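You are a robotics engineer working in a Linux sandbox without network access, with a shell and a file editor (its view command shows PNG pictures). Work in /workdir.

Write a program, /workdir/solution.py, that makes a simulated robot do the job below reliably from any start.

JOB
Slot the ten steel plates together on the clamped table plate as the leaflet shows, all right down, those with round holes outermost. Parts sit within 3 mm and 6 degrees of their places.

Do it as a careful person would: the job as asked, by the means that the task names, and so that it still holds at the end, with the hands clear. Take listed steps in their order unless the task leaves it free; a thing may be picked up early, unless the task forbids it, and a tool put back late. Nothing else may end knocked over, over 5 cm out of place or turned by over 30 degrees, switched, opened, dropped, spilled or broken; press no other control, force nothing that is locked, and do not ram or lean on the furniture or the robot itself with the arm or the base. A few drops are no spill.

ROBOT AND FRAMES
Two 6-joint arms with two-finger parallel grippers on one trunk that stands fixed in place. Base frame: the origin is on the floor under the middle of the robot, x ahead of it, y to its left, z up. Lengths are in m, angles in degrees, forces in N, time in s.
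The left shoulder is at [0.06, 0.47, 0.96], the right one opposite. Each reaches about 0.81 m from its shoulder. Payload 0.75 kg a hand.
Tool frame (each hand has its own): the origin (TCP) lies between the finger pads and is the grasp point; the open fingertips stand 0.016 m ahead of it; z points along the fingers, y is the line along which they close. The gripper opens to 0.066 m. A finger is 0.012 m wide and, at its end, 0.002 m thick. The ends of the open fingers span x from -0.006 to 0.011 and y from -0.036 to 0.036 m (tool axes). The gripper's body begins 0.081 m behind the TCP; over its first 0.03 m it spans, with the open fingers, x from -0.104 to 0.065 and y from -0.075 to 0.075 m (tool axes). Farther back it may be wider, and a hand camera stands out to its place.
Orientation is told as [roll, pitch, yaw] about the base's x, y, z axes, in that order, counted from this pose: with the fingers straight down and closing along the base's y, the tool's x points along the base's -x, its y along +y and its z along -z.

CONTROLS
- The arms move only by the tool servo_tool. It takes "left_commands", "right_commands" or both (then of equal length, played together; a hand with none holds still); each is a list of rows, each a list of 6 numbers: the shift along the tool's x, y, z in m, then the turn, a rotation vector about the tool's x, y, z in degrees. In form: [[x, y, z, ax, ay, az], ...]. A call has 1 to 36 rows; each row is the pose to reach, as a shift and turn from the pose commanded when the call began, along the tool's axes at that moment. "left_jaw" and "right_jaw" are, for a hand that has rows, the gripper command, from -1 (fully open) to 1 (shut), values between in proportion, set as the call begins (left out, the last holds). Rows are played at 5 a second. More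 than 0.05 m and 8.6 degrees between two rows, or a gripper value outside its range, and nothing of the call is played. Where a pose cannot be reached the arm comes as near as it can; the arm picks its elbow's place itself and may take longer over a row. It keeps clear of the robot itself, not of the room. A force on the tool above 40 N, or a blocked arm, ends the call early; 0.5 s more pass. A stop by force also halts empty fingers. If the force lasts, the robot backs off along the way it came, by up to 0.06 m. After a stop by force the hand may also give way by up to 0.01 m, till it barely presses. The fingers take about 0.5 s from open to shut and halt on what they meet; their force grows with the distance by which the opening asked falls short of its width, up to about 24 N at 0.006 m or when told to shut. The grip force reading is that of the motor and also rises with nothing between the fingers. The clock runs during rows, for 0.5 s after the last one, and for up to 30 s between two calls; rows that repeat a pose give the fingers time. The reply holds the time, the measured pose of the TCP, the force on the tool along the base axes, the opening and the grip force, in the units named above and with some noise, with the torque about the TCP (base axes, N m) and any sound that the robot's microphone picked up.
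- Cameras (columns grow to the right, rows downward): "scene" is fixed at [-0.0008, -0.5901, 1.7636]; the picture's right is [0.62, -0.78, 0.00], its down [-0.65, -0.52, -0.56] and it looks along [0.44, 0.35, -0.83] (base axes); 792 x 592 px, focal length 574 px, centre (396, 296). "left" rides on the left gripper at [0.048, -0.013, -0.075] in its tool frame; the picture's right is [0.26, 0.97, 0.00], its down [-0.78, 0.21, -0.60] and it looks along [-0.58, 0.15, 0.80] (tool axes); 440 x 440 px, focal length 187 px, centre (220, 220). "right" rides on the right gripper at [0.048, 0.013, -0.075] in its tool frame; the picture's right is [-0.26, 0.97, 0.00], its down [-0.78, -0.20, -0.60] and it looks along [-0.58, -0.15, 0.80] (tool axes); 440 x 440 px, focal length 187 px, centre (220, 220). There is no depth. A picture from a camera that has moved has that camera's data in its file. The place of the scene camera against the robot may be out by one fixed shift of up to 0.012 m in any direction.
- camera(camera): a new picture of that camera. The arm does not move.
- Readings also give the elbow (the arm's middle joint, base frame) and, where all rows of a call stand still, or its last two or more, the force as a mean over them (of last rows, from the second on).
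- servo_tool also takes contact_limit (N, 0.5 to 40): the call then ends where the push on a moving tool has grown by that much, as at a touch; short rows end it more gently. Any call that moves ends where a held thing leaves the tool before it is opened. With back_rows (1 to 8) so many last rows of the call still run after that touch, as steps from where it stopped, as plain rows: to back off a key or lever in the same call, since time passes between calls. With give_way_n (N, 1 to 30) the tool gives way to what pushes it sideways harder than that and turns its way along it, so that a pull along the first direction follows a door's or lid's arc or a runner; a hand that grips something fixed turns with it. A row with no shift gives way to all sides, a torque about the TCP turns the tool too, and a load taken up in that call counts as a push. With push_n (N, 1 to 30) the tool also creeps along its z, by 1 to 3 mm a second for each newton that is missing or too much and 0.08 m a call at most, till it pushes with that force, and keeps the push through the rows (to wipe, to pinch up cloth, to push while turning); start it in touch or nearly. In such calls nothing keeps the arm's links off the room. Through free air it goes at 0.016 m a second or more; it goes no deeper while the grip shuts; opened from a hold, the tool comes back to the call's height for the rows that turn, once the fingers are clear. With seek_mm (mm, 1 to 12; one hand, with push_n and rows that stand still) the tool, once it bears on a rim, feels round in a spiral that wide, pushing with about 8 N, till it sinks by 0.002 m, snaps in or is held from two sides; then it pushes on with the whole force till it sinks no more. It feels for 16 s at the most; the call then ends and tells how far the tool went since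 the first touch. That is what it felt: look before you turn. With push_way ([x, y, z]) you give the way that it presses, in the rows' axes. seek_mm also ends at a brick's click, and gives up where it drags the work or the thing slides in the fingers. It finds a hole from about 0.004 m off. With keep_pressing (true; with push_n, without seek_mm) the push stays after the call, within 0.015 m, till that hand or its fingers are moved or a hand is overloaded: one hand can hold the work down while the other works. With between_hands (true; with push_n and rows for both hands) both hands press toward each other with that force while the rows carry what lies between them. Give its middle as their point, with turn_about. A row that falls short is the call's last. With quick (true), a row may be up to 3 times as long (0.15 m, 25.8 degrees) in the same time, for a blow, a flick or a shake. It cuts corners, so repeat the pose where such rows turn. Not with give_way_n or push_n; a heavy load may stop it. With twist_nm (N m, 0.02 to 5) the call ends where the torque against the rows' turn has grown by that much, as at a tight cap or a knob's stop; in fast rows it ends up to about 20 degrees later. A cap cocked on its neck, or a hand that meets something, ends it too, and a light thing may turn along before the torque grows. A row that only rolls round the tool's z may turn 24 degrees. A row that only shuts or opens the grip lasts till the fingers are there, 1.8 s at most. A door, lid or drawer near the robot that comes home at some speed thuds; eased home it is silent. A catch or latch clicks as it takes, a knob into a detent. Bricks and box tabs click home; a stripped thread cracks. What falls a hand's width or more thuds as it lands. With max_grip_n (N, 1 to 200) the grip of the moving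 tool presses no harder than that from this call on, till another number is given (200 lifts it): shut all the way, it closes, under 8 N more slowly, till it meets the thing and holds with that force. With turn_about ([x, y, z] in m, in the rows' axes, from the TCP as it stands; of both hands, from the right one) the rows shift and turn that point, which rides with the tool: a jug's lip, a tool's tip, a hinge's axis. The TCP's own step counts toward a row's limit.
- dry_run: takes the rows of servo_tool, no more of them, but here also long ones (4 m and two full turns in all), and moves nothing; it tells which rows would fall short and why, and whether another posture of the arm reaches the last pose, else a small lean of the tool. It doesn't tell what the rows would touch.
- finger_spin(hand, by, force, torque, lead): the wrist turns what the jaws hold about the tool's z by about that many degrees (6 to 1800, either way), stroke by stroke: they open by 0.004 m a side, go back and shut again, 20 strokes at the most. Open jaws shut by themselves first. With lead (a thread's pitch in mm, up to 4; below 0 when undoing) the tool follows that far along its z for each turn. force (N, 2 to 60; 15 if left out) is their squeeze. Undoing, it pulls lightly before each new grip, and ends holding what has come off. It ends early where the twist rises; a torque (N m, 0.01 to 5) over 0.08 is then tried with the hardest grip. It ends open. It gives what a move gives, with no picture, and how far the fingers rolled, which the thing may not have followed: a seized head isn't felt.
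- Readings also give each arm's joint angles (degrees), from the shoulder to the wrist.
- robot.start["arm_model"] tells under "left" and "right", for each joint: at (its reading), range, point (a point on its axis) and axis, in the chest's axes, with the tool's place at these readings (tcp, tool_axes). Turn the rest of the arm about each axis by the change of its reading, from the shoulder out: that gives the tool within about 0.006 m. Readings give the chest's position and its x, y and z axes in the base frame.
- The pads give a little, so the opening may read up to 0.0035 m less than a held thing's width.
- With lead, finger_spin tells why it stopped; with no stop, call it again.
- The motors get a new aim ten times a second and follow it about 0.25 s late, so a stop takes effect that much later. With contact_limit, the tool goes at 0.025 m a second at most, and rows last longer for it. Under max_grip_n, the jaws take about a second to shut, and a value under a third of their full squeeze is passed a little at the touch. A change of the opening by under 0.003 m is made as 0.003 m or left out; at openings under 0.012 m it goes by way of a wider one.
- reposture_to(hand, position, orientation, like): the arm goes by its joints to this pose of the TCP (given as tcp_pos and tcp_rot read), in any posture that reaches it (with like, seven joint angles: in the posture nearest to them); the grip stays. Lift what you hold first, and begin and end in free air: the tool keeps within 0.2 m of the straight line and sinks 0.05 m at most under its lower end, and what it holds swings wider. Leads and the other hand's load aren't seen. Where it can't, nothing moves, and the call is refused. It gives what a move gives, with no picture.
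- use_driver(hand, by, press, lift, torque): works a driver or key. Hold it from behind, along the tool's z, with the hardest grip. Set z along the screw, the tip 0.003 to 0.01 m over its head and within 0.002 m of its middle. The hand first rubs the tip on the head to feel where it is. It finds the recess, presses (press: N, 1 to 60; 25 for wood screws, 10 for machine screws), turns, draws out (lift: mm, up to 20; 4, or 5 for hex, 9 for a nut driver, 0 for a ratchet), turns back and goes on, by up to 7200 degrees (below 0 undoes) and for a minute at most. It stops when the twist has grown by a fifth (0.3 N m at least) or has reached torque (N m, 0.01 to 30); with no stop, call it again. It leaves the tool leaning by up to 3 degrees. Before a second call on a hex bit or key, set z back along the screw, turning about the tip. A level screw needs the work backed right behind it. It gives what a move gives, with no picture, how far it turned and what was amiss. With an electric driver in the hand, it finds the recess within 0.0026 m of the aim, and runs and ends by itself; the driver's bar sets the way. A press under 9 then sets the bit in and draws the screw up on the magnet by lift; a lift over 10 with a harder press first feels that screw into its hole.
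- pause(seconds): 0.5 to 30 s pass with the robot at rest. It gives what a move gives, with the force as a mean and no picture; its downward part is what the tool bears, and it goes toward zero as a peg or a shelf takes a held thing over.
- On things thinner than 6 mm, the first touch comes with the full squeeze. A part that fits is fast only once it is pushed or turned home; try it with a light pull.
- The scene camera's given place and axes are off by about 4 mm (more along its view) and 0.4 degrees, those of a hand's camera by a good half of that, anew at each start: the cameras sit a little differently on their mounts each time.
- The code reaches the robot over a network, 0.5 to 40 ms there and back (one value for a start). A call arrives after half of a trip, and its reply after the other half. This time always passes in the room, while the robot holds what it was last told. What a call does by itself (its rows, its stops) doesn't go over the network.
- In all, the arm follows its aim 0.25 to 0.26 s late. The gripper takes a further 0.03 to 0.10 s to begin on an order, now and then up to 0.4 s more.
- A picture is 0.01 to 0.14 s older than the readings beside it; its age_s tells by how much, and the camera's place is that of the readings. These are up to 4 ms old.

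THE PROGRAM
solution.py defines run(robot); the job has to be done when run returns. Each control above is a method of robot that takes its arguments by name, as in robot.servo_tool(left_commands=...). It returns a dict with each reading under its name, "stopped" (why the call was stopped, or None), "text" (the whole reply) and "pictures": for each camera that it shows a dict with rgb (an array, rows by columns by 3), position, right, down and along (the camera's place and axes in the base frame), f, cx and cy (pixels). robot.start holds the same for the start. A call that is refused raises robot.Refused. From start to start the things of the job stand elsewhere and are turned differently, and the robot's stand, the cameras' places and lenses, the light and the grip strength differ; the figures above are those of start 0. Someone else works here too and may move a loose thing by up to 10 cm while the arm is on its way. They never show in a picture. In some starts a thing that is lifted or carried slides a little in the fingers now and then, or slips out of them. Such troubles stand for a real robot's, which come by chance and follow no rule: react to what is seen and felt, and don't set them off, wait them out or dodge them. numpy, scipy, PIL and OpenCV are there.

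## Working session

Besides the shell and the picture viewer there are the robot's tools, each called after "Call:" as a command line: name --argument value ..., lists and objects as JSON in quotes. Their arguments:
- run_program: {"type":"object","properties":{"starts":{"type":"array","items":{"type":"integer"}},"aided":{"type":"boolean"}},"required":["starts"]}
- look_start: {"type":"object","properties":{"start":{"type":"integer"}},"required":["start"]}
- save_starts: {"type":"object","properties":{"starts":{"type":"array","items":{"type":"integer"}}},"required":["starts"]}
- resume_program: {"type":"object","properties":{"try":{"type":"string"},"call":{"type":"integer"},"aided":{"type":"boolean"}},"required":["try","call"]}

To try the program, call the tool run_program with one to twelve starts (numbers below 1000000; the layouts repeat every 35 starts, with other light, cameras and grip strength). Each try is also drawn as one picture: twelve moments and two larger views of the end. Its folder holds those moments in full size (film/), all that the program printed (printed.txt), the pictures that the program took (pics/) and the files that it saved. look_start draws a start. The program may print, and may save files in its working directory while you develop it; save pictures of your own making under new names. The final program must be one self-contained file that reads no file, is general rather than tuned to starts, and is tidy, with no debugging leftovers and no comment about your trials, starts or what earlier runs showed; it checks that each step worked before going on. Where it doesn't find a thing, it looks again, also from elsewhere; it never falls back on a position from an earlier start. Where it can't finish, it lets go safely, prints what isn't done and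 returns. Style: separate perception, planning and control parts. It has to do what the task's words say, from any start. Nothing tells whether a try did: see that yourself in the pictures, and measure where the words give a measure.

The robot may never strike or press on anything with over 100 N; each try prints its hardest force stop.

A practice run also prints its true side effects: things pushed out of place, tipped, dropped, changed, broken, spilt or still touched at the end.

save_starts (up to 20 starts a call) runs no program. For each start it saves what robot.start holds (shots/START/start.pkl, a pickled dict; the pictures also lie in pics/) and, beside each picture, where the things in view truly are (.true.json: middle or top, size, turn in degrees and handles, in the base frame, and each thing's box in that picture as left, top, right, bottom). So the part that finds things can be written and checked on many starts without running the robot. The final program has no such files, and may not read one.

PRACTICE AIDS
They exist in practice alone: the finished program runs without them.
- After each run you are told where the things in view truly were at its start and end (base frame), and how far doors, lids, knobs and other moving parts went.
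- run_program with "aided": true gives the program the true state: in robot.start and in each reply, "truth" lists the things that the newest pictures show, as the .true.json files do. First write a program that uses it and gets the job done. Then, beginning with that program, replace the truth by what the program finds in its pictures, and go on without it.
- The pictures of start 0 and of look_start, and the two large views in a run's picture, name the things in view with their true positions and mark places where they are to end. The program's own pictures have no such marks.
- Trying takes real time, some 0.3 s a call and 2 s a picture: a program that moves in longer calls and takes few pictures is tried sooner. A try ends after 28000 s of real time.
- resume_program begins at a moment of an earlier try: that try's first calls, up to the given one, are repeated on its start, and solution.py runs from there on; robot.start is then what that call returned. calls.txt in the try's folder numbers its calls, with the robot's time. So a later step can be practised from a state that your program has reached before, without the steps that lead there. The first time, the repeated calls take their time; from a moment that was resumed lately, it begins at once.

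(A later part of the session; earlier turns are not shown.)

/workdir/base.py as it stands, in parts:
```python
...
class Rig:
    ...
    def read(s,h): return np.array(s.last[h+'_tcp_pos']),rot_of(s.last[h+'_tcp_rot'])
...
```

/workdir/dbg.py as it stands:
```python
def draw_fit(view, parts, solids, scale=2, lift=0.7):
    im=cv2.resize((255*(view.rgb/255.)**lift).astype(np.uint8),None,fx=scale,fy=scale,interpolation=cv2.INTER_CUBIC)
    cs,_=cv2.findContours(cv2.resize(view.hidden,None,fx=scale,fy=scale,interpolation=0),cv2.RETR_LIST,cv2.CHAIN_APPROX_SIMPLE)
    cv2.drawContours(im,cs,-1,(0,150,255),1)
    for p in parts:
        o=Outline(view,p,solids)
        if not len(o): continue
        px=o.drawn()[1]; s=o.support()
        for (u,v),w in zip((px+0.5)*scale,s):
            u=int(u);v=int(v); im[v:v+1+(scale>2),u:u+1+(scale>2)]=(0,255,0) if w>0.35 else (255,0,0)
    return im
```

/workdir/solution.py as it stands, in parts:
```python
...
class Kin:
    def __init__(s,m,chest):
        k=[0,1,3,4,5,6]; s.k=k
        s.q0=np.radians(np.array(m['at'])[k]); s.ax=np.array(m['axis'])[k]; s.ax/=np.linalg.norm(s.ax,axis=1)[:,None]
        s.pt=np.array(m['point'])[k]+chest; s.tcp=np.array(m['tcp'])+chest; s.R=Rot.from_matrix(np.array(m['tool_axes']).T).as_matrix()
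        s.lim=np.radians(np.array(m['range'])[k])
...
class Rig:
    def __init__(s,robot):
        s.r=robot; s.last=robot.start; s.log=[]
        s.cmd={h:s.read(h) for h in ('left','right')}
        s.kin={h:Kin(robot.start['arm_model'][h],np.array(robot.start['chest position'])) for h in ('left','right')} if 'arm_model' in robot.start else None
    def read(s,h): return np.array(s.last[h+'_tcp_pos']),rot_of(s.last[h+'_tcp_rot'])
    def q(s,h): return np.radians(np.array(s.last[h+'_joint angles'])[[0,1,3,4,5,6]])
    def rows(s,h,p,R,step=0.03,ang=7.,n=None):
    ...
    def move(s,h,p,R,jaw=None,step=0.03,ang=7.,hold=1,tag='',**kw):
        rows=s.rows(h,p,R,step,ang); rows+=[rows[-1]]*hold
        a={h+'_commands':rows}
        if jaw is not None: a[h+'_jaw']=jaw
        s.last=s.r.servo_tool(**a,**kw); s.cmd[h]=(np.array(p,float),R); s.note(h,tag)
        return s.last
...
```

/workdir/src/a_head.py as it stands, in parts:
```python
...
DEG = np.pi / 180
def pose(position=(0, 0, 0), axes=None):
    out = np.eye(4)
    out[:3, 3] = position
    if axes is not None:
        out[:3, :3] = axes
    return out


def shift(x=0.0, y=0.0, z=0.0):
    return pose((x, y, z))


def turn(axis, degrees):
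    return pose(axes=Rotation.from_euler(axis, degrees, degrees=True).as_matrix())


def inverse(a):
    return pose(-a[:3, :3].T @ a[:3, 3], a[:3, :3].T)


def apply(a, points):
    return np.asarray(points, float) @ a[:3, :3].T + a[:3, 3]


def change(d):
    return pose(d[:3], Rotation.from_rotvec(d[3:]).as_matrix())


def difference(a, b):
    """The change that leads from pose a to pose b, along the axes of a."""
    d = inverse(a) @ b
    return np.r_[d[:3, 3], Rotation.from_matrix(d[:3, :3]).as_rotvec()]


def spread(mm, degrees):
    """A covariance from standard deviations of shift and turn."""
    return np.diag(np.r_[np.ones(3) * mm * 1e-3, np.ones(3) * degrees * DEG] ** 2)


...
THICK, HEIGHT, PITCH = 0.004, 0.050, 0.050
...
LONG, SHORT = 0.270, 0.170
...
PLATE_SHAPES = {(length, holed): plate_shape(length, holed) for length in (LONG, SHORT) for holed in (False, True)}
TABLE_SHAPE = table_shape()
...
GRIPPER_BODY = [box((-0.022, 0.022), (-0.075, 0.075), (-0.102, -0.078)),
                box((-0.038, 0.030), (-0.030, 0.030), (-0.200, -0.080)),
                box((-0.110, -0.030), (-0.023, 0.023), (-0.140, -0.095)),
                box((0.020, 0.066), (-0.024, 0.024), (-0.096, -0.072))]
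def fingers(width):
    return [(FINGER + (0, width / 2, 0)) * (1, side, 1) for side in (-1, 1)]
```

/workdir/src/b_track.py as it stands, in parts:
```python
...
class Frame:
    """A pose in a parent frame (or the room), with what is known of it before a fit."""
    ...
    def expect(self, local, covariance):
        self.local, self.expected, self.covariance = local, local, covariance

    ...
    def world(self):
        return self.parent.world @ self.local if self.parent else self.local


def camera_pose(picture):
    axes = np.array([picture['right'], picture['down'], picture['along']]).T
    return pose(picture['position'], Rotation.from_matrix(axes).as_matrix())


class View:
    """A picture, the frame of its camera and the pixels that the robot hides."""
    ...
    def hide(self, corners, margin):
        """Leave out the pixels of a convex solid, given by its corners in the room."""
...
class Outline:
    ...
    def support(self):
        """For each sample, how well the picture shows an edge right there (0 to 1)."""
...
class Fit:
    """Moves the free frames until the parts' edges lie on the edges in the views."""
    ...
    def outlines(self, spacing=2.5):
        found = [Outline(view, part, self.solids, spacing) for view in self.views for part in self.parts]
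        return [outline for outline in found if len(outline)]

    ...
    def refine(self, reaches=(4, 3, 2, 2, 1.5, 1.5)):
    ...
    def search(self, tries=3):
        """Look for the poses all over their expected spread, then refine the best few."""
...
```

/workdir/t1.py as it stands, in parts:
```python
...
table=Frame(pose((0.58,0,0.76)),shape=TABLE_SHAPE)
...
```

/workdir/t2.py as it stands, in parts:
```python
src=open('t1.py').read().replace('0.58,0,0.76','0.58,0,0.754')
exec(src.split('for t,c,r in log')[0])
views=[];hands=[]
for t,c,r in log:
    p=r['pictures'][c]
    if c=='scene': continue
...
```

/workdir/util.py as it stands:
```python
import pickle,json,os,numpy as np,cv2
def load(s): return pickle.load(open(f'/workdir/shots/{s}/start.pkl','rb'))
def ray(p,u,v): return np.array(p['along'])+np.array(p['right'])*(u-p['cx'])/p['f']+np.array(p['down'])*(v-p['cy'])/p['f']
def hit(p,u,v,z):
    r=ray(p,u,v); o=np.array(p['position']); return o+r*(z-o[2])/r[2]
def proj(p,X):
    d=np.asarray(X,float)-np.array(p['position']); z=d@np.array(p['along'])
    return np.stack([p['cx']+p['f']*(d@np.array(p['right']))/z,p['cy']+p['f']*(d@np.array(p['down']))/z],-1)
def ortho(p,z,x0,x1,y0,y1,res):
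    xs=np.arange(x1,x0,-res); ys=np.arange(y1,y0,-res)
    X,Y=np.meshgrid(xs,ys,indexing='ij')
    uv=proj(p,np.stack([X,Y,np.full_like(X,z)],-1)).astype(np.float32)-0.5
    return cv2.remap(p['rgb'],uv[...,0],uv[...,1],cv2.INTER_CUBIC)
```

View /workdir/v/a.png

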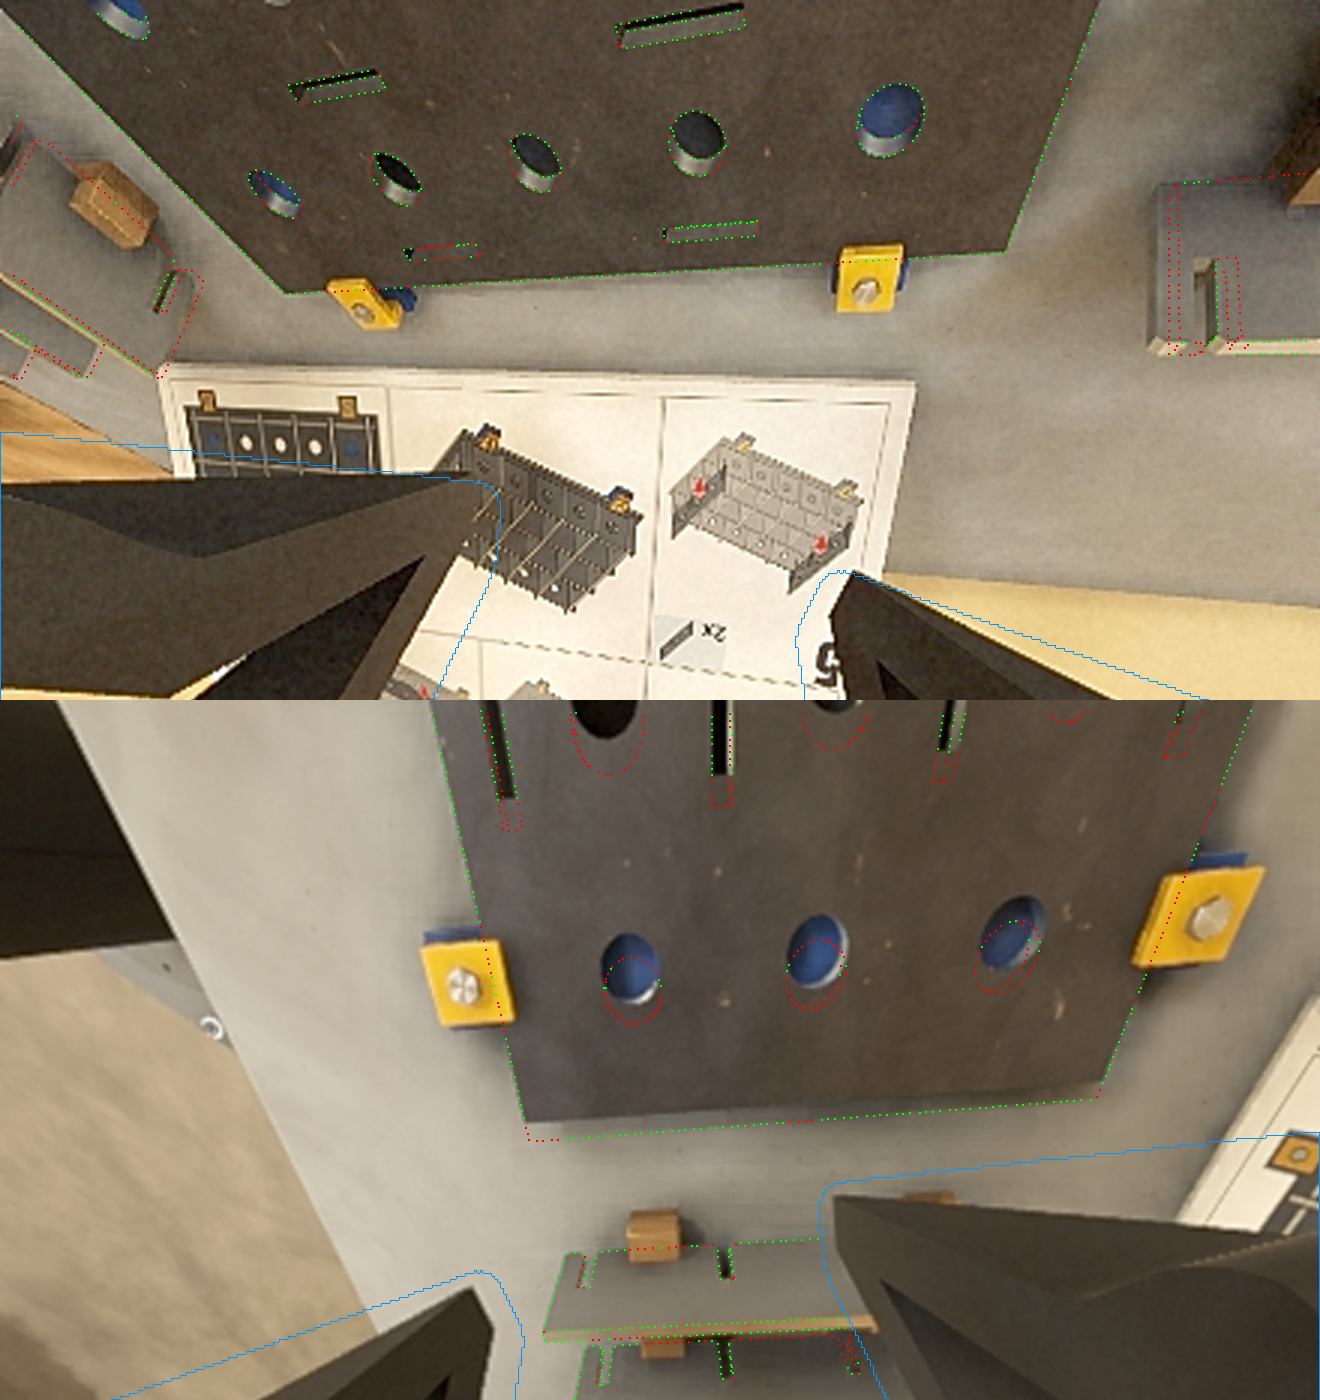

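```bash
cd /workdir; cat > t3.py <<'E'
src=open('t1.py').read().replace('0.58,0,0.76','0.58,0.005,0.756')
exec(src.split('for t,c,r in log')[0])
from util import load
for s in range(0,35,3):
    p=load(s)['pictures']['scene']
    cam=Frame(camera_pose(p)); cam.expect(cam.local,spread(8,0.4)); v=View(p,cam)
    Fit([v],plates,[cam],parts).search()
    table.expect(pose((0.58,0.005,0.756)),spread(5,[0.01,0.01,1]))
    Fit([v],[table],[table],parts).search(); f=Fit([v],parts,[table,cam],parts); f.refine()
    print(s,table.local[:3,3]*1000,Rotation.from_matrix(table.local[:3,:3]).as_rotvec(degrees=True),[round(float(o.support().mean()),2) for o in f.outlines()],difference(cam.expected,cam.local)*np.r_[[1000]*3,[57]*3])
E
python3 t3.py; sed -i 's/0.58,0,0.754/0.58,0.005,0.756/' t2.py; python3 t2.py
```

```text
0 [580.13   5.26 754.14] [ 0.    0.   -0.01] [0.62, 0.44, 0.58, 0.55, 0.51, 0.57, 0.63, 0.64, 0.62, 0.6, 0.64] [-3.44 -0.86 -1.2   0.13 -0.17 -0.05]
3 [581.74   4.1  750.73] [-0.    0.    0.03] [0.66, 0.59, 0.67, 0.62, 0.65, 0.65, 0.64, 0.62, 0.64, 0.44, 0.39] [ 1.53 -2.27 -9.25  0.25 -0.22 -0.07]
6 [581.54   5.65 753.12] [ 0.    0.   -0.04] [0.65, 0.52, 0.56, 0.61, 0.62, 0.76, 0.74, 0.73, 0.72, 0.67, 0.77] [-3.04 -1.72 -2.14 -0.02  0.05  0.08]
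9 [580.57   4.79 753.98] [0.   0.   0.06] [0.61, 0.58, 0.64, 0.62, 0.61, 0.66, 0.7, 0.65, 0.68, 0.64, 0.68] [ 3.05 -1.14 -0.71  0.06 -0.07  0.17]
12 [580.52   4.87 753.1 ] [ 0.    0.   -0.04] [0.63, 0.61, 0.65, 0.66, 0.65, 0.67, 0.71, 0.65, 0.38, 0.39, 0.61] [  0.64  -0.45 -10.84  -0.14  -0.06   0.11]
15 [580.5    4.88 753.87] [ 0.    0.   -0.03] [0.6, 0.49, 0.62, 0.62, 0.62, 0.64, 0.69, 0.66, 0.44, 0.27, 0.54] [ 3.62 -4.99 -4.94  0.3   0.1  -0.03]
18 [580.3    4.36 753.53] [ 0.   -0.   -0.02] [0.57, 0.63, 0.73, 0.72, 0.75, 0.5, 0.66, 0.65, 0.63, 0.64, 0.45] [ 2.9   3.05 -9.52  0.06 -0.1  -0.06]
21 [580.5    4.86 753.32] [0.   0.   0.05] [0.6, 0.6, 0.67, 0.63, 0.65, 0.69, 0.71, 0.67, 0.69, 0.64, 0.66] [ 1.32  0.23 -2.64 -0.06 -0.28 -0.19]
24 [580.3    5.01 754.2 ] [ 0.   -0.   -0.03] [0.64, 0.46, 0.54, 0.62, 0.67, 0.65, 0.79, 0.67, 0.73, 0.69, 0.72] [-4.31  0.37 -3.94 -0.03 -0.22 -0.27]
27 [580.96   4.76 753.09] [0.   0.   0.01] [0.61, 0.5, 0.62, 0.63, 0.62, 0.65, 0.73, 0.64, 0.71, 0.68, 0.69] [ 2.48 -0.89 -3.56  0.3   0.08  0.14]
30 [580.81   4.81 753.79] [ 0.    0.   -0.01] [0.51, 0.57, 0.62, 0.6, 0.58, 0.78, 0.8, 0.62, 0.74, 0.64, 0.7] [ 2.12  3.64  1.04  0.07 -0.25 -0.12]
33 [580.37   4.54 753.4 ] [0. 0. 0.] [0.61, 0.59, 0.71, 0.71, 0.72, 0.58, 0.67, 0.66, 0.63, 0.63, 0.33] [-2.31 -3.44 -6.78  0.06 -0.36  0.14]
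[579.97   4.91 754.12] [0.02 0.02 0.03]
[0.4  0.31 0.92] [ 2.55  1.03 -1.22] [-1.3  -0.04  0.87]
[0.44 0.31 0.83] [ 1.53  1.64 -0.07] [-1.53  0.06  0.88]
[0.44 0.25 0.8 ] [0.46 2.17 0.43] [-1.3   0.66  0.86]
[0.52 0.06 0.86] [ 2.97 -0.95  0.82] [-1.4   0.44  0.7 ]
[0.53 0.04 0.82] [ 3.32 -1.3   1.45] [-1.38  0.53  0.68]
[0.6  0.08 0.9 ] [3.85 0.29 2.8 ] [-1.48  0.52  0.51]
[ 0.45 -0.2   0.95] [-4.29  1.18  1.23] [ 3.37  1.59 -0.2 ]
[ 0.54 -0.13  0.9 ] [-0.2  -0.29  3.13] [3.3  1.46 1.02]
[ 0.54 -0.13  0.86] [ 0.9  -0.17  1.86] [3.46 1.91 0.88]
[ 0.52 -0.32  0.92] [-0.78  0.99  2.89] [ 3.73  1.22 -0.32]
[ 0.59 -0.48  0.86] [ 0.95 -4.94  5.39] [ 3.79 -1.1  -0.64]
[ 0.6  -0.46  0.83] [ 1.82 -5.14  5.82] [ 3.83 -1.13 -0.95]
```

```bash
cd /workdir; cat > src/c_arm.py <<'E'

# ======================================================================================
# Control: one arm, with its sag, its friction and the error of its readings
# ======================================================================================
FINGERS_DOWN = pose(axes=np.diag([-1.0, 1.0, -1.0]))
JOINTS = [0, 1, 3, 4, 5, 6]
OPEN = 0.066


class Trouble(Exception):
    """A step did not work."""


def tool_pose(reply, hand):
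    axes = Rotation.from_euler('xyz', reply[hand + '_tcp_rot'], degrees=True).as_matrix()
    return pose(reply[hand + '_tcp_pos'], axes) @ FINGERS_DOWN


def between(a, b, share):
    return a @ change(difference(a, b) * share)


class Kinematics:
    def __init__(self, model, chest):
        self.rest = np.radians(model['at'])[JOINTS]
        self.limits = np.radians(model['range'])[JOINTS]
        self.points = apply(chest, np.array(model['point'])[JOINTS])
        axes = np.array(model['axis'])[JOINTS] @ chest[:3, :3].T
        self.axes = axes / np.linalg.norm(axes, axis=1, keepdims=True)
        self.tool = chest @ pose(model['tcp'], Rotation.from_matrix(np.array(model['tool_axes']).T).as_matrix())
        self.shoulder = self.points[1]

    def forward(self, angles):
        """The tool's pose, its Jacobian and the joints' places."""
        turns = Rotation.from_rotvec(self.axes * (angles - self.rest)[:, None]).as_matrix()
        chain, axes, points = np.eye(4), [], []
        for rotation, axis, point in zip(turns, self.axes, self.points):
            axes.append(chain[:3, :3] @ axis)
            points.append(apply(chain, point))
            chain = chain @ pose(point - rotation @ point, rotation)
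        tool, axes, points = chain @ self.tool, np.array(axes), np.array(points)
        return tool, np.vstack([np.cross(axes, tool[:3, 3] - points).T, axes.T]), points

    def solve(self, target, angles):
        """Joint angles for a pose, near the given ones, and how far (m) they miss it."""
        angles, scale = np.array(angles), np.array([1, 1, 1, 0.2, 0.2, 0.2])
        for _ in range(40):
            tool, jacobian, _ = self.forward(angles)
            error = (difference(tool, target).reshape(2, 3) @ tool[:3, :3].T).ravel() * scale
            if np.linalg.norm(error) < 1e-5:
                break
            jacobian = jacobian * scale[:, None]
            step = np.linalg.solve(jacobian.T @ jacobian + 2e-5 * np.eye(6), jacobian.T @ error)
            angles += step * min(1, 0.5 / np.abs(step).max())
            angles[2] = max(angles[2], 16 * DEG)
        return angles, np.linalg.norm(error)


class ReadingError:
    """Learns from pictures how far the tool truly is from where it is read (a Gaussian process)."""

    def __init__(self):
        self.places, self.errors, self.noises = [], [], []

    @staticmethod
    def place(reading, load):
        return np.r_[reading[:3, 3] / 0.25, reading[:3, :3].ravel() / 1.3, load / 6]

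    @staticmethod
    def kernel(a, b):
        gap = np.linalg.norm(a[:, None] - b, axis=2)
        return (np.kron(np.ones_like(gap), spread(5, 2.2)) + np.kron(np.exp(-gap ** 2 / 2), spread(3, 1.2))
                + np.kron(np.exp(-gap / 0.4), spread(1.2, 0.4)))

    def add(self, reading, load, true, covariance):
        axes = np.kron(np.eye(2), true[:3, :3])
        self.places.append(self.place(reading, load))
        self.errors.append(np.r_[true[:3, 3] - reading[:3, 3],
                                 Rotation.from_matrix(true[:3, :3] @ reading[:3, :3].T).as_rotvec()])
        self.noises.append(axes @ covariance @ axes.T)

    def at(self, reading, load):
        """The error (room axes) expected at a reading, and its covariance."""
        here = self.place(reading, load)[None]
        own = self.kernel(here, here)
        if not self.places:
            return np.zeros(6), own
        places = np.array(self.places)
        ages = np.arange(len(places))[::-1]
        near = np.argsort(np.linalg.norm(places - here, axis=1) + 0.002 * ages)[:14]
        known = self.kernel(places[near], places[near])
        for k, index in enumerate(near):
            known[6 * k:6 * k + 6, 6 * k:6 * k + 6] += self.noises[index] + spread(0.6, 0.25) * min(ages[index], 2)
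        cross = self.kernel(here, places[near])
        gain = np.linalg.solve(known, cross.T).T
        return gain @ np.array(self.errors)[near].ravel(), own - gain @ cross.T

    @staticmethod
    def applied(reading, error):
        return pose(reading[:3, 3] + error[:3], Rotation.from_rotvec(error[3:]).as_matrix() @ reading[:3, :3])


class Arm:
    STIFFNESS = np.array([43.0, 265.0, 227.0, 10.4, 37.0, 10.4])

    def __init__(self, robot, hand):
        start = robot.start
        self.robot, self.hand, self.reply = robot, hand, start
        self.side = 1 if hand == 'left' else -1
        chest = pose(start['chest position'], np.array(start['chest axes']).T)
        self.kinematics = Kinematics(start['arm_model'][hand], chest)
        self.error = ReadingError()
        self.command = self.reading
        self.load = 0.0
        self.lag_bias = np.zeros((2, 6))

    @property
    def reading(self):
        return tool_pose(self.reply, self.hand)

    @property
    def width(self):
        return self.reply[self.hand + '_width']

    @property
    def angles(self):
        return self.kinematics.solve(self.reading, np.radians(self.reply[self.hand + '_joint angles'])[JOINTS])[0]

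    def believed(self):
        """The tool's true pose as far as it is known, and the covariance of that in tool axes."""
        error, covariance = self.error.at(self.reading, self.load)
        tool = self.error.applied(self.reading, error)
        axes = np.kron(np.eye(2), tool[:3, :3])
        return tool, axes.T @ covariance @ axes

    def reading_for(self, tool):
        return self.error.applied(tool, -self.error.at(tool, self.load)[0])

    def lags(self, angles):
        """How far each joint stays from its command while it turns forward (row 0) and backward (row 1)."""
        tool, jacobian, points = self.kinematics.forward(angles)
        lever = -jacobian[2]
        wrist = -np.cross(jacobian[3:].T, points[4] - points)[:, 2] * (np.arange(6) < 3)
        sag = (lever * (6.7, 6.7, 1.7, 0.6, 0.8, 0) + wrist * (0, 6.3, 1.7, 0, 0, 0) + lever * self.load) / self.STIFFNESS
        friction = np.array([0.16, 0.38, 0.35, 0.15, 0.22, 0.18]) * DEG + 0.55 * np.abs(sag)
        return np.array([sag - friction, sag + friction]) + self.lag_bias

    def send(self, commands, jaw=None, **options):
        """Play commanded poses; steps too long for one row are split."""
        poses = [self.command]
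        for command in commands:
            step = difference(poses[-1], command)
            count = int(np.ceil(max(np.linalg.norm(step[:3]) / 0.045, np.linalg.norm(step[3:]) / (7.5 * DEG), 1)))
            poses += [between(poses[-1], command, (k + 1) / count) for k in range(count)]
        if jaw is not None:
            options[self.hand + '_jaw'] = float(np.clip(1 - 2 * jaw / OPEN, -1, 1))
        for first in range(1, len(poses), 36):
            chunk = poses[first:first + 36]
            rows = [(difference(self.command, p) / np.array([1, 1, 1, DEG, DEG, DEG])).tolist() for p in chunk]
            self.reply = self.robot.servo_tool(**{self.hand + '_commands': rows}, **options)
            self.command = chunk[-1]
            if self.reply['stopped']:
                self.command = self.commanded_at_rest()
                raise Trouble('the %s arm was stopped: %s' % (self.hand, self.reply['stopped']))

    def commanded_at_rest(self):
        angles = self.angles
        return self.kinematics.forward(angles - self.lags(angles).mean(0))[0]

    def track(self, path, rest=2, **options):
        """Run along joint waypoints, one to a row, with each joint's lag taken up in advance."""
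        previous = start = self.angles
        lag = previous - self.kinematics.solve(self.command, previous)[0]
        way, commands = np.zeros(6), []
        for angles in path:
            moving = np.abs(angles - previous) > 0.04 * DEG
            way = np.where(moving, np.sign(angles - previous), way)
            previous = np.where(moving, angles, previous)
            forward, backward = self.lags(angles)
            lag = np.where(way > 0, forward, np.where(way < 0, backward, lag))
            commands.append(self.kinematics.forward(previous - lag)[0])
        self.send(commands + commands[-1:] * rest, **options)
        return way

    def joint_path(self, tools, speed):
        """Joint waypoints along straight lines through true tool poses, at a speed in m/s."""
        here, angles, path = self.reading, self.angles, []
        for goal in map(self.reading_for, tools):
            step = difference(here, goal)
            count = int(np.ceil(max(np.linalg.norm(step[:3]), 0.2 * np.linalg.norm(step[3:]), 1e-6) / (0.2 * speed)))
            for k in range(count):
                angles, miss = self.kinematics.solve(between(here, goal, (k + 1) / count), angles)
                if miss > 0.004:
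                    raise Trouble('the %s arm does not reach that far' % self.hand)
                path.append(angles)
            here = goal
        return path

    def move(self, *tools, speed=0.08, free=True, **options):
        """Move through true tool poses. In free air, what is left over improves the model of the lags."""
        path = self.joint_path(tools, speed)
        way = self.track(path, **options)
        if free:
            left_over = np.clip(self.angles - path[-1], -0.5 * DEG, 0.5 * DEG)
            self.lag_bias += 0.5 * left_over * np.array([way > 0, way < 0])

    def swing(self, tool, angles=None):
        """Go to a pose in free air by the joints."""
        goal = self.reading_for(tool)
        options = {} if angles is None else {'like': np.insert(np.degrees(angles), 2, 0).tolist()}
        orientation = Rotation.from_matrix((goal @ FINGERS_DOWN)[:3, :3]).as_euler('xyz', degrees=True)
        self.reply = self.robot.reposture_to(hand=self.hand, position=goal[:3, 3].tolist(),
                                             orientation=orientation.tolist(), **options)
        self.command = goal

    def set_jaw(self, width, **options):
        self.send([self.command] * 5, jaw=width, **options)

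E
cat > exp_common.py <<'E'
import pickle,time
np.set_printoptions(suppress=True,linewidth=200,precision=2)
LOG=open('log.txt','w')
def say(*a): print(*a,file=LOG,flush=True)
def fmt(d): return np.round(d*np.r_[[1000]*3,[1/DEG]*3],1)
def wdiff(a,b): return np.r_[b[:3,3]-a[:3,3],Rotation.from_matrix(b[:3,:3]@a[:3,:3].T).as_rotvec()]
def grip_pose(at,depth,lean,high=True):
    return shift(at,0,HEIGHT-depth)@turn('y',lean)@(FINGERS_DOWN if high else FINGERS_DOWN@turn('z',180))
class Exp:
    def __init__(s,robot):
        s.robot=robot; s.arms={h:Arm(robot,h) for h in ('left','right')}; s.n=0
        s.mount={h:inverse(s.arms[h].reading)@camera_pose(robot.start['pictures'][h]) for h in s.arms}
        s.table=Frame(pose((0.58,0.005,0.754)),shape=TABLE_SHAPE)
        s.plates=[Frame(pose((x,0.31,0.748))@turn('z',90),shape=PLATE_SHAPES[LONG,h]) for x,h in zip((0.502,0.554,0.606,0.658),(0,1,1,0))]
        s.plates+=[Frame(pose((0.58,-0.185-0.046*k,0.748))@turn('z',180),shape=PLATE_SHAPES[SHORT,k in (2,4)]) for k in range(6)]
        s.hand={h:Frame(s.arms[h].reading) for h in s.arms}
        s.parts=[s.table]+s.plates
    def view(s,h):
        a=s.arms[h]; r=s.robot.camera(camera=h); s.truth=r.get('truth'); t,c=a.believed(); s.hand[h].expect(t,c+spread(1.5,0.6))
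        v=View(r['pictures'][h],Frame(s.mount[h],s.hand[h]))
        for f in fingers(a.width): v.hide(apply(t,f),6)
        o=s.arms['left' if h=='right' else 'right']; t=o.believed()[0]
        for f in fingers(o.width)+GRIPPER_BODY: v.hide(apply(t,f),4)
        return v
    def look(s,h,tag='',held=None,cov=None):
        a=s.arms[h]; v=s.view(h); fixed=[p for p in s.parts if p is not held]
        f=Fit([v],fixed,[s.hand[h]],s.parts); f.search()
        a.error.add(a.reading,a.load,s.hand[h].local,f.covariance)
        say(s.n,tag,h,'look: surprise',fmt(wdiff(s.hand[h].expected,s.hand[h].local)),'err',fmt(wdiff(a.reading,s.hand[h].local)),'sup %.2f'%np.concatenate([o.support() for o in f.outlines()]).mean())
        if held is not None:
            held.expect(held.local,cov); f=Fit([v],[held],[held],s.parts); f.search()
            say('   held moved',fmt(difference(held.expected,held.local)),'sd',fmt(np.sqrt(np.diag(f.covariance))),'sup %.2f'%np.concatenate([o.support() for o in f.outlines()]+[[0]]).mean(),'centre',apply(held.world,(0,0,0.022 if held.shape.high[0]>0.1 else 0.025))*1000,'axes z',held.world[:3,2]/DEG,'x',held.world[:3,0]/DEG)
        cv2.imwrite('f%03d_%s.png'%(s.n,h),draw_fit(v,s.parts,s.parts)[...,::-1]); s.n+=1
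        return v
    def tell(s,name):
        r=s.robot.camera(camera='scene')
        for t in r['truth']:
            if name in t['name'] and (t['tilt'] or abs(t['foot_top_z'][1]-0.798)>0.0005): say('   TRUTH',t['name'],t['centre'],t['yaw'],t['tilt'],t['foot_top_z'])
    def go(s,h,*T,**kw):
        a=s.arms[h]; a.move(*T,**kw); say('   go',h,fmt(wdiff(T[-1],a.believed()[0])),'q',np.degrees(a.angles).round(0),'bias',np.degrees(a.lag_bias).round(1).tolist(),'F',a.reply[h+'_wrist_force'],'w',a.width)
E
cat > exp4.py <<'E'
def run(robot):
    e=Exp(robot); L=e.arms['left']; R=e.arms['right']
    R.swing(pose((0.35,-0.3,1.0))@FINGERS_DOWN)
    p=e.plates[0]; home=p.local
    L.swing(shift(z=0.10)@home@grip_pose(0,0,35))
    L.set_jaw(0.03)
    e.look('left','high')
    for at,depth in ((0,0.005),(0.03,0.005),(0.05,0.005),(0.03,-0.004)):
        G=home@grip_pose(at,depth,35)
        e.go('left',shift(z=0.035)@G); e.look('left','hover',p,spread(1,0.5))
        e.go('left',shift(z=0.03)@G,speed=0.03)
        e.go('left',G,speed=0.03); e.look('left','at',p,spread(1,0.5)); say('   off',fmt(wdiff(G,L.believed()[0])))
        e.go('left',G,speed=0.03)
        L.set_jaw(0); say('shut',L.width,L.reply['left_gripper_force'])
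        e.look('left','shut',p,spread(2,2))
        p.local=inverse(L.believed()[0])@p.local; p.parent=e.hand['left']; L.load=4.1
        say('in hand',fmt(difference(inverse(grip_pose(at,depth,35)),p.local)))
        G=L.believed()[0]
        e.go('left',shift(z=0.03)@G,speed=0.03,free=False); e.look('left','lifted',p,spread(2,[1,4,1])); e.tell('long')
        L.send([L.command]*25); e.look('left','5 s later',p,spread(2,[1,4,1])); e.tell('long')
        e.go('left',shift(z=0.02)@G,speed=0.03)
        e.go('left',shift(z=0.012)@G,speed=0.03)
        e.go('left',shift(z=-0.004)@G,speed=0.02,free=False)
        L.load=0; L.set_jaw(0.03); p.parent=None; p.local=home
        e.go('left',shift(z=0.04)@G,speed=0.04); e.tell('long')
E
cat > mk.sh <<'E'
#!/bin/bash
cat src/a_head.py src/b_track.py src/c_arm.py dbg.py exp_common.py "$@" > solution.py
E
chmod +x mk.sh; ./mk.sh exp4.py
```

```text
(no output)
```

Call:
run_program --starts '[2]' --aided true

```text
start 2: the program ran to its end; ended at 121 s after 84 calls; force stops 0; side effects: none; picture: runs/007_start2/film.png
truly, at the start (base frame, m): long holed plate middle [0.606, 0.31, 0.77], turned -90.0 degrees; long plain rib middle [0.502, 0.31, 0.77], turned -90.0 degrees; long plain rib middle [0.658, 0.31, 0.77], turned -90.0 degrees; long holed plate middle [0.554, 0.31, 0.77], turned -90.0 degrees; short holed plate middle [0.58, -0.277, 0.773], turned 0.0 degrees; short plain rib middle [0.58, -0.185, 0.773], turned 0.0 degrees; short plain rib middle [0.58, -0.231, 0.773], turned 0.0 degrees; short plain rib middle [0.58, -0.323, 0.773], turned 0.0 degrees; short plain rib middle [0.58, -0.415, 0.773], turned 0.0 degrees; short holed plate middle [0.58, -0.369, 0.773], turned 0.0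 degrees
truly, at the end (base frame, m): long holed plate middle [0.606, 0.31, 0.77], turned -90.0 degrees; long plain rib middle [0.504, 0.288, 0.776], turned -91.0 degrees; long plain rib middle [0.658, 0.31, 0.77], turned -90.0 degrees; long holed plate middle [0.554, 0.31, 0.77], turned -90.0 degrees; short holed plate middle [0.58, -0.277, 0.773], turned 0.0 degrees; short plain rib middle [0.58, -0.185, 0.773], turned 0.0 degrees; short plain rib middle [0.58, -0.231, 0.773], turned 0.0 degrees; short plain rib middle [0.58, -0.323, 0.773], turned 0.0 degrees; short plain rib middle [0.58, -0.415, 0.773], turned 0.0 degrees; short holed plate middle [0.58, -0.369, 0.773], turned 0.0 degrees
```

```bash
cd /workdir; sed 's/  */ /g; s/bias.*F /F /' runs/007_start2/log.txt | cut -c1-220
```

```text
0 high left look: surprise [-0.6 2.5 -2. -0.8 -0.1 1.4] err [-0.6 2.5 -2. -0.8 -0.1 1.4] sup 0.67
 go left [-0.4 -0.3 -1.9 -0.3 0.1 -0. ] q [ 6. 33. 95. 43. 57. 69.] F [2.3, 0.7, 3.1] w 0.0299
1 hover left look: surprise [ 0.1 0.5 -0.3 0.1 -0.1 0.2] err [-0.5 2.8 -2.3 -0.7 -0.3 1.5] sup 0.68
 held moved [ 0. -0. -0.1 -0. 0. -0. ] sd [0.1 0.1 0.2 0.2 0.1 0. ] sup 0.72 centre [502.01 310.01 769.94] axes z [-0. 0.02 57.3 ] x [ 0.01 57.3 -0.02]
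 go left [-0.3 -0.3 -0.5 0.1 -0. 0.2] q [ 7. 33. 96. 42. 56. 69.] F [-8.7, 1.4, 2.6] w 0.0299
 go left [-1.1 -0.6 -0.5 -0.1 0.2 0.1] q [ 6. 37. 96. 44. 54. 66.] F [2.7, 0.0, 2.6] w 0.0299
2 at left look: surprise [ 0.1 -0.1 -0.1 -0. 0. -0. ] err [-0.3 2.7 -2.3 -0.7 -0.2 1.4] sup 0.68
 held moved [-0. 0. -0. 0. -0. 0.] sd [0.1 0.1 0.2 0.1 0.2 0. ] sup 0.75 centre [501.98 309.98 769.94] axes z [ 0.03 0. 57.3 ] x [ 0. 57.3 -0. ]
 off [-0.9 -0.7 -0.5 -0.1 0.3 0.1]
 go left [-0.3 0. -0.4 0.2 0.1 -0.2] q [ 6. 37. 96. 44. 54. 66.] F [-2.5, 0.1, -5.0] w 0.0299
shut 0.0038 19.7
3 shut left look: surprise [-0. 0.1 0.1 0. -0. 0.1] err [-0.4 2.8 -2.2 -0.6 -0.2 1.5] sup 0.64
 held moved [-0. 4.5 0.4 6.8 0. -0. ] sd [1. 0.2 1.4 0.2 0.8 0.1] sup 0.82 centre [500.07 309.96 770.17] axes z [ 6.79 0.04 56.89] x [ 0. 57.3 -0.04]
in hand [-0.4 3.9 0.5 6.5 0.2 0. ]
 go left [ 0.8 -1.5 2.4 -0.8 0.3 0.5] q [ 6. 33. 95. 43. 57. 70.] F [-2.2, -1.1, -10.5] w 0.0038
4 lifted left look: surprise [ 0.1 0.2 -0.3 -0. 0. 0. ] err [-0.3 2.7 -2.4 -0.7 -0.1 1.4] sup 0.65
 held moved [-0. 0.2 0.1 0.2 0.1 -0. ] sd [1.1 0.2 1.5 0.2 0.9 0.1] sup 0.76 centre [500.64 308.07 802.54] axes z [ 7.35 1.01 56.81] x [-0.34 57.29 -0.98]
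 TRUTH long plain rib [0.504, 0.308, 0.802] -90.0 1 [0.772, 0.833]
5 5 s later left look: surprise [ 0. -0. 0. 0. 0. 0.] err [-0.3 2.7 -2.3 -0.7 -0.1 1.4] sup 0.64
 held moved [ 0. 0.1 0.1 0. -0. 0.1] sd [1.1 0.2 1.5 0.2 0.9 0.1] sup 0.71 centre [500.61 308.07 802.64] axes z [ 7.38 0.98 56.81] x [-0.45 57.29 -0.93]
 TRUTH long plain rib [0.504, 0.308, 0.802] -90.0 1 [0.772, 0.833]
 go left [-1.1 -1.2 -1.6 -0.5 0.5 0. ] q [ 6. 35. 95. 43. 56. 68.] F [0.2, 0.4, -1.2] w 0.0038
 go left [ 0.1 -0.2 -0.3 -0. 0. 0.2] q [ 6. 36. 96. 43. 55. 68.] F [3.4, 0.4, -0.4] w 0.0038
 go left [ 3.7 -7.1 11. -2.4 -0.1 1.8] q [ 6. 37. 96. 47. 54. 66.] F [-5.5, 2.1, 9.0] w 0.0038
 go left [ 0. -0.5 -0.3 0.1 -0.1 0.1] q [ 7. 32. 95. 41. 58. 71.] F [-3.3, 0.2, -5.1] w 0.0299
 TRUTH long plain rib [0.506, 0.302, 0.777] -88.0 3 [0.742, 0.813]
 go left [ 0.1 -0.3 1.8 0.2 -0. 0. ] q [ 3. 32. 96. 41. 59. 67.] F [2.7, -1.9, 2.8] w 0.0299
6 hover left look: surprise [ 0.2 0.3 -0.1 0.1 -0. -0. ] err [-0.3 3. -2.3 -0.6 -0.2 1.4] sup 0.71
 held moved [-0.2 -3.4 0.1 0.1 -0.2 1.8] sd [0.5 0.1 0.8 0.2 0.4 0.1] sup 0.57 centre [505.43 309.69 770.09] axes z [ 0.07 -0.21 57.3 ] x [-1.81 57.27 0.22]
 go left [ 0.7 0.9 -0.3 0.1 -0.2 0. ] q [ 3. 33. 96. 42. 58. 66.] F [-1.4, -1.1, 2.0] w 0.0299
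 go left [-0.3 -0.5 0.1 -0.1 -0.2 -0.2] q [ 3. 37. 96. 44. 55. 63.] F [1.5, 0.5, 4.0] w 0.0299
7 at left look: surprise [-0.2 -0. -0.1 0.1 0. -0. ] err [-0.5 2.9 -2.4 -0.6 -0.2 1.4] sup 0.70
 held moved [-0.4 -0.1 0.4 -0.1 0. -0. ] sd [0.4 0.1 0.7 0.1 0.3 0.1] sup 0.51 centre [505.45 309.34 770.5 ] axes z [-0.07 -0.18 57.3 ] x [-1.8 57.27 0.17]
 off [-0.5 -0.5 0. -0.1 -0.1 -0.2]
 go left [ 0. -0.8 -1. 0. -0.1 0. ] q [ 3. 37. 96. 44. 55. 63.] F [-5.7, 0.4, 2.6] w 0.0299
shut 0.0038 20.3
8 shut left look: surprise [ 0. 0.2 -0.2 -0.1 0. 0. ] err [-0.4 3.1 -2.6 -0.7 -0.2 1.4] sup 0.64
 held moved [-0.2 1.3 2.2 4.4 0.7 -1.1] sd [1.4 0.2 1.4 0.2 1.7 0.1] sup 0.74 centre [505.87 309.36 772.62] axes z [ 4.3 0.62 57.13] x [-0.74 57.29 -0.57]
in hand [-0.4 -1.8 4. 4.2 0.7 0.3]
 go left [-0.1 -0.9 1.7 -0.4 0.2 0.1] q [ 3. 33. 96. 42. 58. 67.] F [-1.9, 0.4, -10.4] w 0.0038
9 lifted left look: surprise [-0.1 -0.1 -0.4 0. -0.1 0.1] err [-0.4 2.7 -2.7 -0.6 -0.2 1.5] sup 0.64
 held moved [ 0.2 0.5 0. 0.2 1.5 -0.6] sd [1.5 0.2 1.4 0.2 2.2 0.1] sup 0.77 centre [505.44 308.76 804.37] axes z [ 4.64 2.49 57.05] x [-0.34 57.24 -2.47]
 TRUTH long plain rib [0.504, 0.3, 0.809] -90.0 4 [0.773, 0.845]
10 5 s later left look: surprise [ 0. -0. -0.1 0. -0. 0. ] err [-0.4 2.6 -2.8 -0.6 -0.2 1.5] sup 0.62
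 held moved [ 0.1 0. -0.1 0. 0.4 0. ] sd [1.5 0.4 1.4 0.5 2.3 0.2] sup 0.75 centre [505.48 308.98 804.32] axes z [ 4.67 2.9 57.03] x [-0.4 57.22 -2.87]
 TRUTH long plain rib [0.504, 0.3, 0.809] -90.0 4 [0.773, 0.845]
 go left [ 1.9 -6.2 2.5 -2.1 0.5 1.7] q [ 3. 34. 96. 45. 57. 66.] F [1.4, 0.6, -0.1] w 0.0038
 go left [-0.3 -1.2 0.2 -0.5 0. 0.4] q [ 3. 35. 97. 43. 56. 65.] F [0.8, -0.4, -1.2] w 0.0038
 go left [ 2.2 -5.3 4. -1.8 0.6 1.6] q [ 3. 37. 96. 46. 55. 64.] F [-9.6, 0.2, -0.5] w 0.0038
 go left [-0.9 0.3 -0.4 0.2 0.1 -0.3] q [ 3. 32. 96. 41. 59. 68.] F [-0.6, 0.8, -5.4] w 0.0299
 TRUTH long plain rib [0.507, 0.296, 0.778] -88.0 3 [0.742, 0.813]
 go left [-1.4 1.4 0.5 0.1 0. 0. ] q [-0. 32. 96. 41. 60. 65.] F [2.1, -0.3, 3.1] w 0.0299
11 hover left look: surprise [-0.1 0.1 -0.2 -0. -0.1 0. ] err [-0.5 2.9 -2.6 -0.7 -0.3 1.4] sup 0.68
 held moved [ 0.2 -3.8 -0.2 0.1 -0.1 2.1] sd [0.5 0.2 0.8 0.2 0.5 0.1] sup 0.53 centre [505.88 310.15 769.78] axes z [ 0.11 -0.1 57.3 ] x [-2.07 57.26 0.1 ]
 go left [-1.5 0.9 -0.9 -0.1 0.4 0.1] q [-0. 33. 96. 41. 60. 65.] F [-9.1, 1.2, 2.5] w 0.0299
 go left [ 0.5 -0.5 0.3 0.3 -0.2 -0. ] q [ 0. 37. 96. 42. 56. 62.] F [2.8, 0.6, 2.7] w 0.0299
12 at left look: surprise [-0. 0. -0. -0. -0. 0.1] err [-0.5 3. -2.6 -0.7 -0.3 1.5] sup 0.69
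 held moved [-0.5 0. -0.1 -0.2 0.2 0.1] sd [0.5 0.1 0.7 0.1 0.4 0.1] sup 0.49 centre [505.8 309.76 769.65] axes z [-0.06 0.07 57.3 ] x [-2.17 57.25 -0.07]
 off [ 0.4 -0.4 0.2 0.3 -0.2 0. ]
 go left [-0.4 -0.3 -0.4 0.2 -0. -0.1] q [ 0. 37. 96. 42. 57. 61.] F [-9.2, -0.8, 2.4] w 0.0299
shut 0.0038 20.7
13 shut left look: surprise [-0.1 0. -0.1 0.1 0. -0. ] err [-0.6 3. -2.6 -0.6 -0.2 1.5] sup 0.65
 held moved [ 0.5 2.1 1.9 4.4 0.9 -1.5] sd [1.4 0.2 1.4 0.2 1.5 0.2] sup 0.70 centre [505.38 310.58 771.5 ] axes z [ 4.27 1.06 57.13] x [-0.69 57.28 -1.01]
in hand [ 0.2 -2.1 2.1 4.2 1.1 0.6]
 go left [ 0.5 -0.2 1.2 -0.3 0.2 -0.1] q [-0. 33. 96. 41. 60. 65.] F [-2.4, 0.0, -10.7] w 0.0038
14 lifted left look: surprise [ 0.1 0. 0.3 -0.1 -0. -0.1] err [-0.3 2.7 -2.3 -0.7 -0.2 1.4] sup 0.64
 held moved [-0.4 5.9 -0.1 3. -1. 0.9] sd [1.5 0.2 1.4 0.2 2.4 0.1] sup 0.64 centre [501.19 309.1 803.57] axes z [ 7.47 0.46 56.8 ] x [-1.28 57.28 -0.29]
 TRUTH long plain rib [0.504, 0.301, 0.794] -90.0 13 [0.737, 0.852]
15 5 s later left look: surprise [ 0. 0.1 -0.1 -0. -0. -0. ] err [-0.3 2.7 -2.4 -0.7 -0.2 1.4] sup 0.65
 held moved [-0.6 0.2 -0.8 0.3 -4.4 0.1] sd [1.5 0.4 1.1 0.5 1.1 0.2] sup 0.59 centre [501.08 306.73 802.86] axes z [ 7.79 -3.93 56.63] x [-0.77 57.15 4.07]
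 TRUTH long plain rib [0.504, 0.301, 0.794] -91.0 13 [0.737, 0.852]
 go left [ 2.5 -6.7 4.8 -2.1 -0.1 1. ] q [ 0. 34. 96. 44. 59. 63.] F [2.3, 1.0, 2.1] w 0.0041
 go left [ 0.4 -1.8 1. -0.5 -0.2 0. ] q [ 0. 35. 96. 42. 58. 63.] F [3.2, -1.2, 1.5] w 0.0038
 go left [ 2.8 -5.1 9. -2.4 -0.1 1.6] q [-0. 37. 97. 45. 57. 61.] F [-4.2, 1.0, 10.7] w 0.0043
 go left [ 0.3 1.8 0.1 0. 0.1 -0.2] q [-0. 32. 96. 40. 61. 66.] F [-1.0, 0.1, -5.2] w 0.0302
 TRUTH long plain rib [0.504, 0.293, 0.776] -91.0 3 [0.74, 0.812]
 go left [-0.6 0.4 -0.5 0.3 0. -0.3] q [ 3. 31. 96. 40. 60. 68.] F [7.4, 1.3, -4.9] w 0.0302
16 hover left look: surprise [-0.1 -0.2 -0.2 0. 0. -0.1] err [-0.5 2.7 -2.5 -0.7 -0.2 1.4] sup 0.69
 held moved [-0.2 -1.7 -0.2 -0. 0.1 -0.9] sd [0.7 0.1 0.8 0.2 0.5 0.1] sup 0.56 centre [503.64 309.81 769.78] axes z [-0.04 0.11 57.3 ] x [ 0.92 57.29 -0.11]
 go left [ 1. 0.8 -0.1 -0.1 0. 0.4] q [ 2. 32. 96. 41. 59. 67.] F [1.7, 0.1, 3.7] w 0.0302
 go left [-0.9 0.7 -1.5 0.2 0.4 0.3] q [ 3. 36. 96. 43. 56. 65.] F [0.5, 1.1, 2.4] w 0.0302
17 at left look: surprise [-0. 0. -0. 0. 0. 0.] err [-0.5 3. -2.5 -0.6 -0.2 1.5] sup 0.71
 held moved [-0.2 0.1 -0.3 -0.2 0.1 0. ] sd [0.6 0.1 0.7 0.1 0.4 0.1] sup 0.47 centre [503.5 309.62 769.51] axes z [-0.21 0.19 57.3 ] x [ 0.88 57.29 -0.18]
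 off [-0.9 0.8 -1.5 0.2 0.5 0.3]
 go left [ 0.6 0.6 0.2 0.2 -0.1 0.2] q [ 3. 35. 96. 43. 56. 64.] F [-1.4, -0.2, -4.1] w 0.0302
shut 0.0038 19.4
18 shut left look: surprise [-0.1 -0. 0. 0. 0. 0. ] err [-0.5 2.9 -2.5 -0.6 -0.2 1.5] sup 0.67
 held moved [-0.1 0.1 -1.3 4.2 -0.9 0.2] sd [1.6 0.2 1.7 0.2 1.8 0.1] sup 0.61 centre [505.04 309.11 768.14] axes z [ 3.97 -0.76 57.15] x [ 0.71 57.29 0.72]
in hand [-1.4 -0.7 -2. 4.3 -0.6 -0.6]
 go left [-0.4 -1.9 0.8 -0.3 0.1 -0.3] q [ 3. 32. 96. 41. 59. 67.] F [-2.7, 1.0, -10.0] w 0.0038
19 lifted left look: surprise [ 0. 0.3 0.2 -0. -0. 0. ] err [-0.3 3. -2.3 -0.7 -0.2 1.4] sup 0.60
 held moved [ 0.9 -0.8 -1.3 -0.1 -1.3 1. ] sd [1.3 0.5 1.5 0.6 1.2 0.2] sup 0.52 centre [505.33 307.42 797.94] axes z [ 3.89 -1.76 57.14] x [ 0.05 57.27 1.76]
 TRUTH long plain rib [0.504, 0.296, 0.8] -91.0 14 [0.74, 0.86]
20 5 s later left look: surprise [-0.1 0. -0. -0. -0. -0. ] err [-0.4 3. -2.4 -0.7 -0.3 1.4] sup 0.61
 held moved [ 0.4 0.2 -0.9 0.1 -1.5 0.1] sd [1.3 0.2 1.4 0.3 1. 0.2] sup 0.53 centre [505.17 307.25 797.06] axes z [ 4. -3.26 57.06] x [ 0.06 57.2 3.26]
 TRUTH long plain rib [0.504, 0.296, 0.8] -91.0 14 [0.74, 0.86]
 go left [ 2.2 -6.5 3.9 -2.2 0.1 1.1] q [ 3. 33. 96. 44. 58. 66.] F [1.4, -0.2, 1.1] w 0.0041
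 go left [ 0.4 -1.1 0.2 -0.4 -0.1 0.1] q [ 3. 34. 96. 43. 57. 65.] F [0.5, 0.3, 1.8] w 0.0038
 go left [ 1.4 -4.9 4.2 -2. 0.2 1.3] q [ 2. 36. 96. 45. 56. 63.] F [-4.8, 1.1, 4.9] w 0.0041
 go left [ 0.4 0.2 1.1 0.4 -0.5 -0.4] q [ 3. 31. 96. 40. 60. 68.] F [4.1, -0.3, -4.6] w 0.0302
 TRUTH long plain rib [0.504, 0.288, 0.776] -91.0 3 [0.74, 0.811]
```

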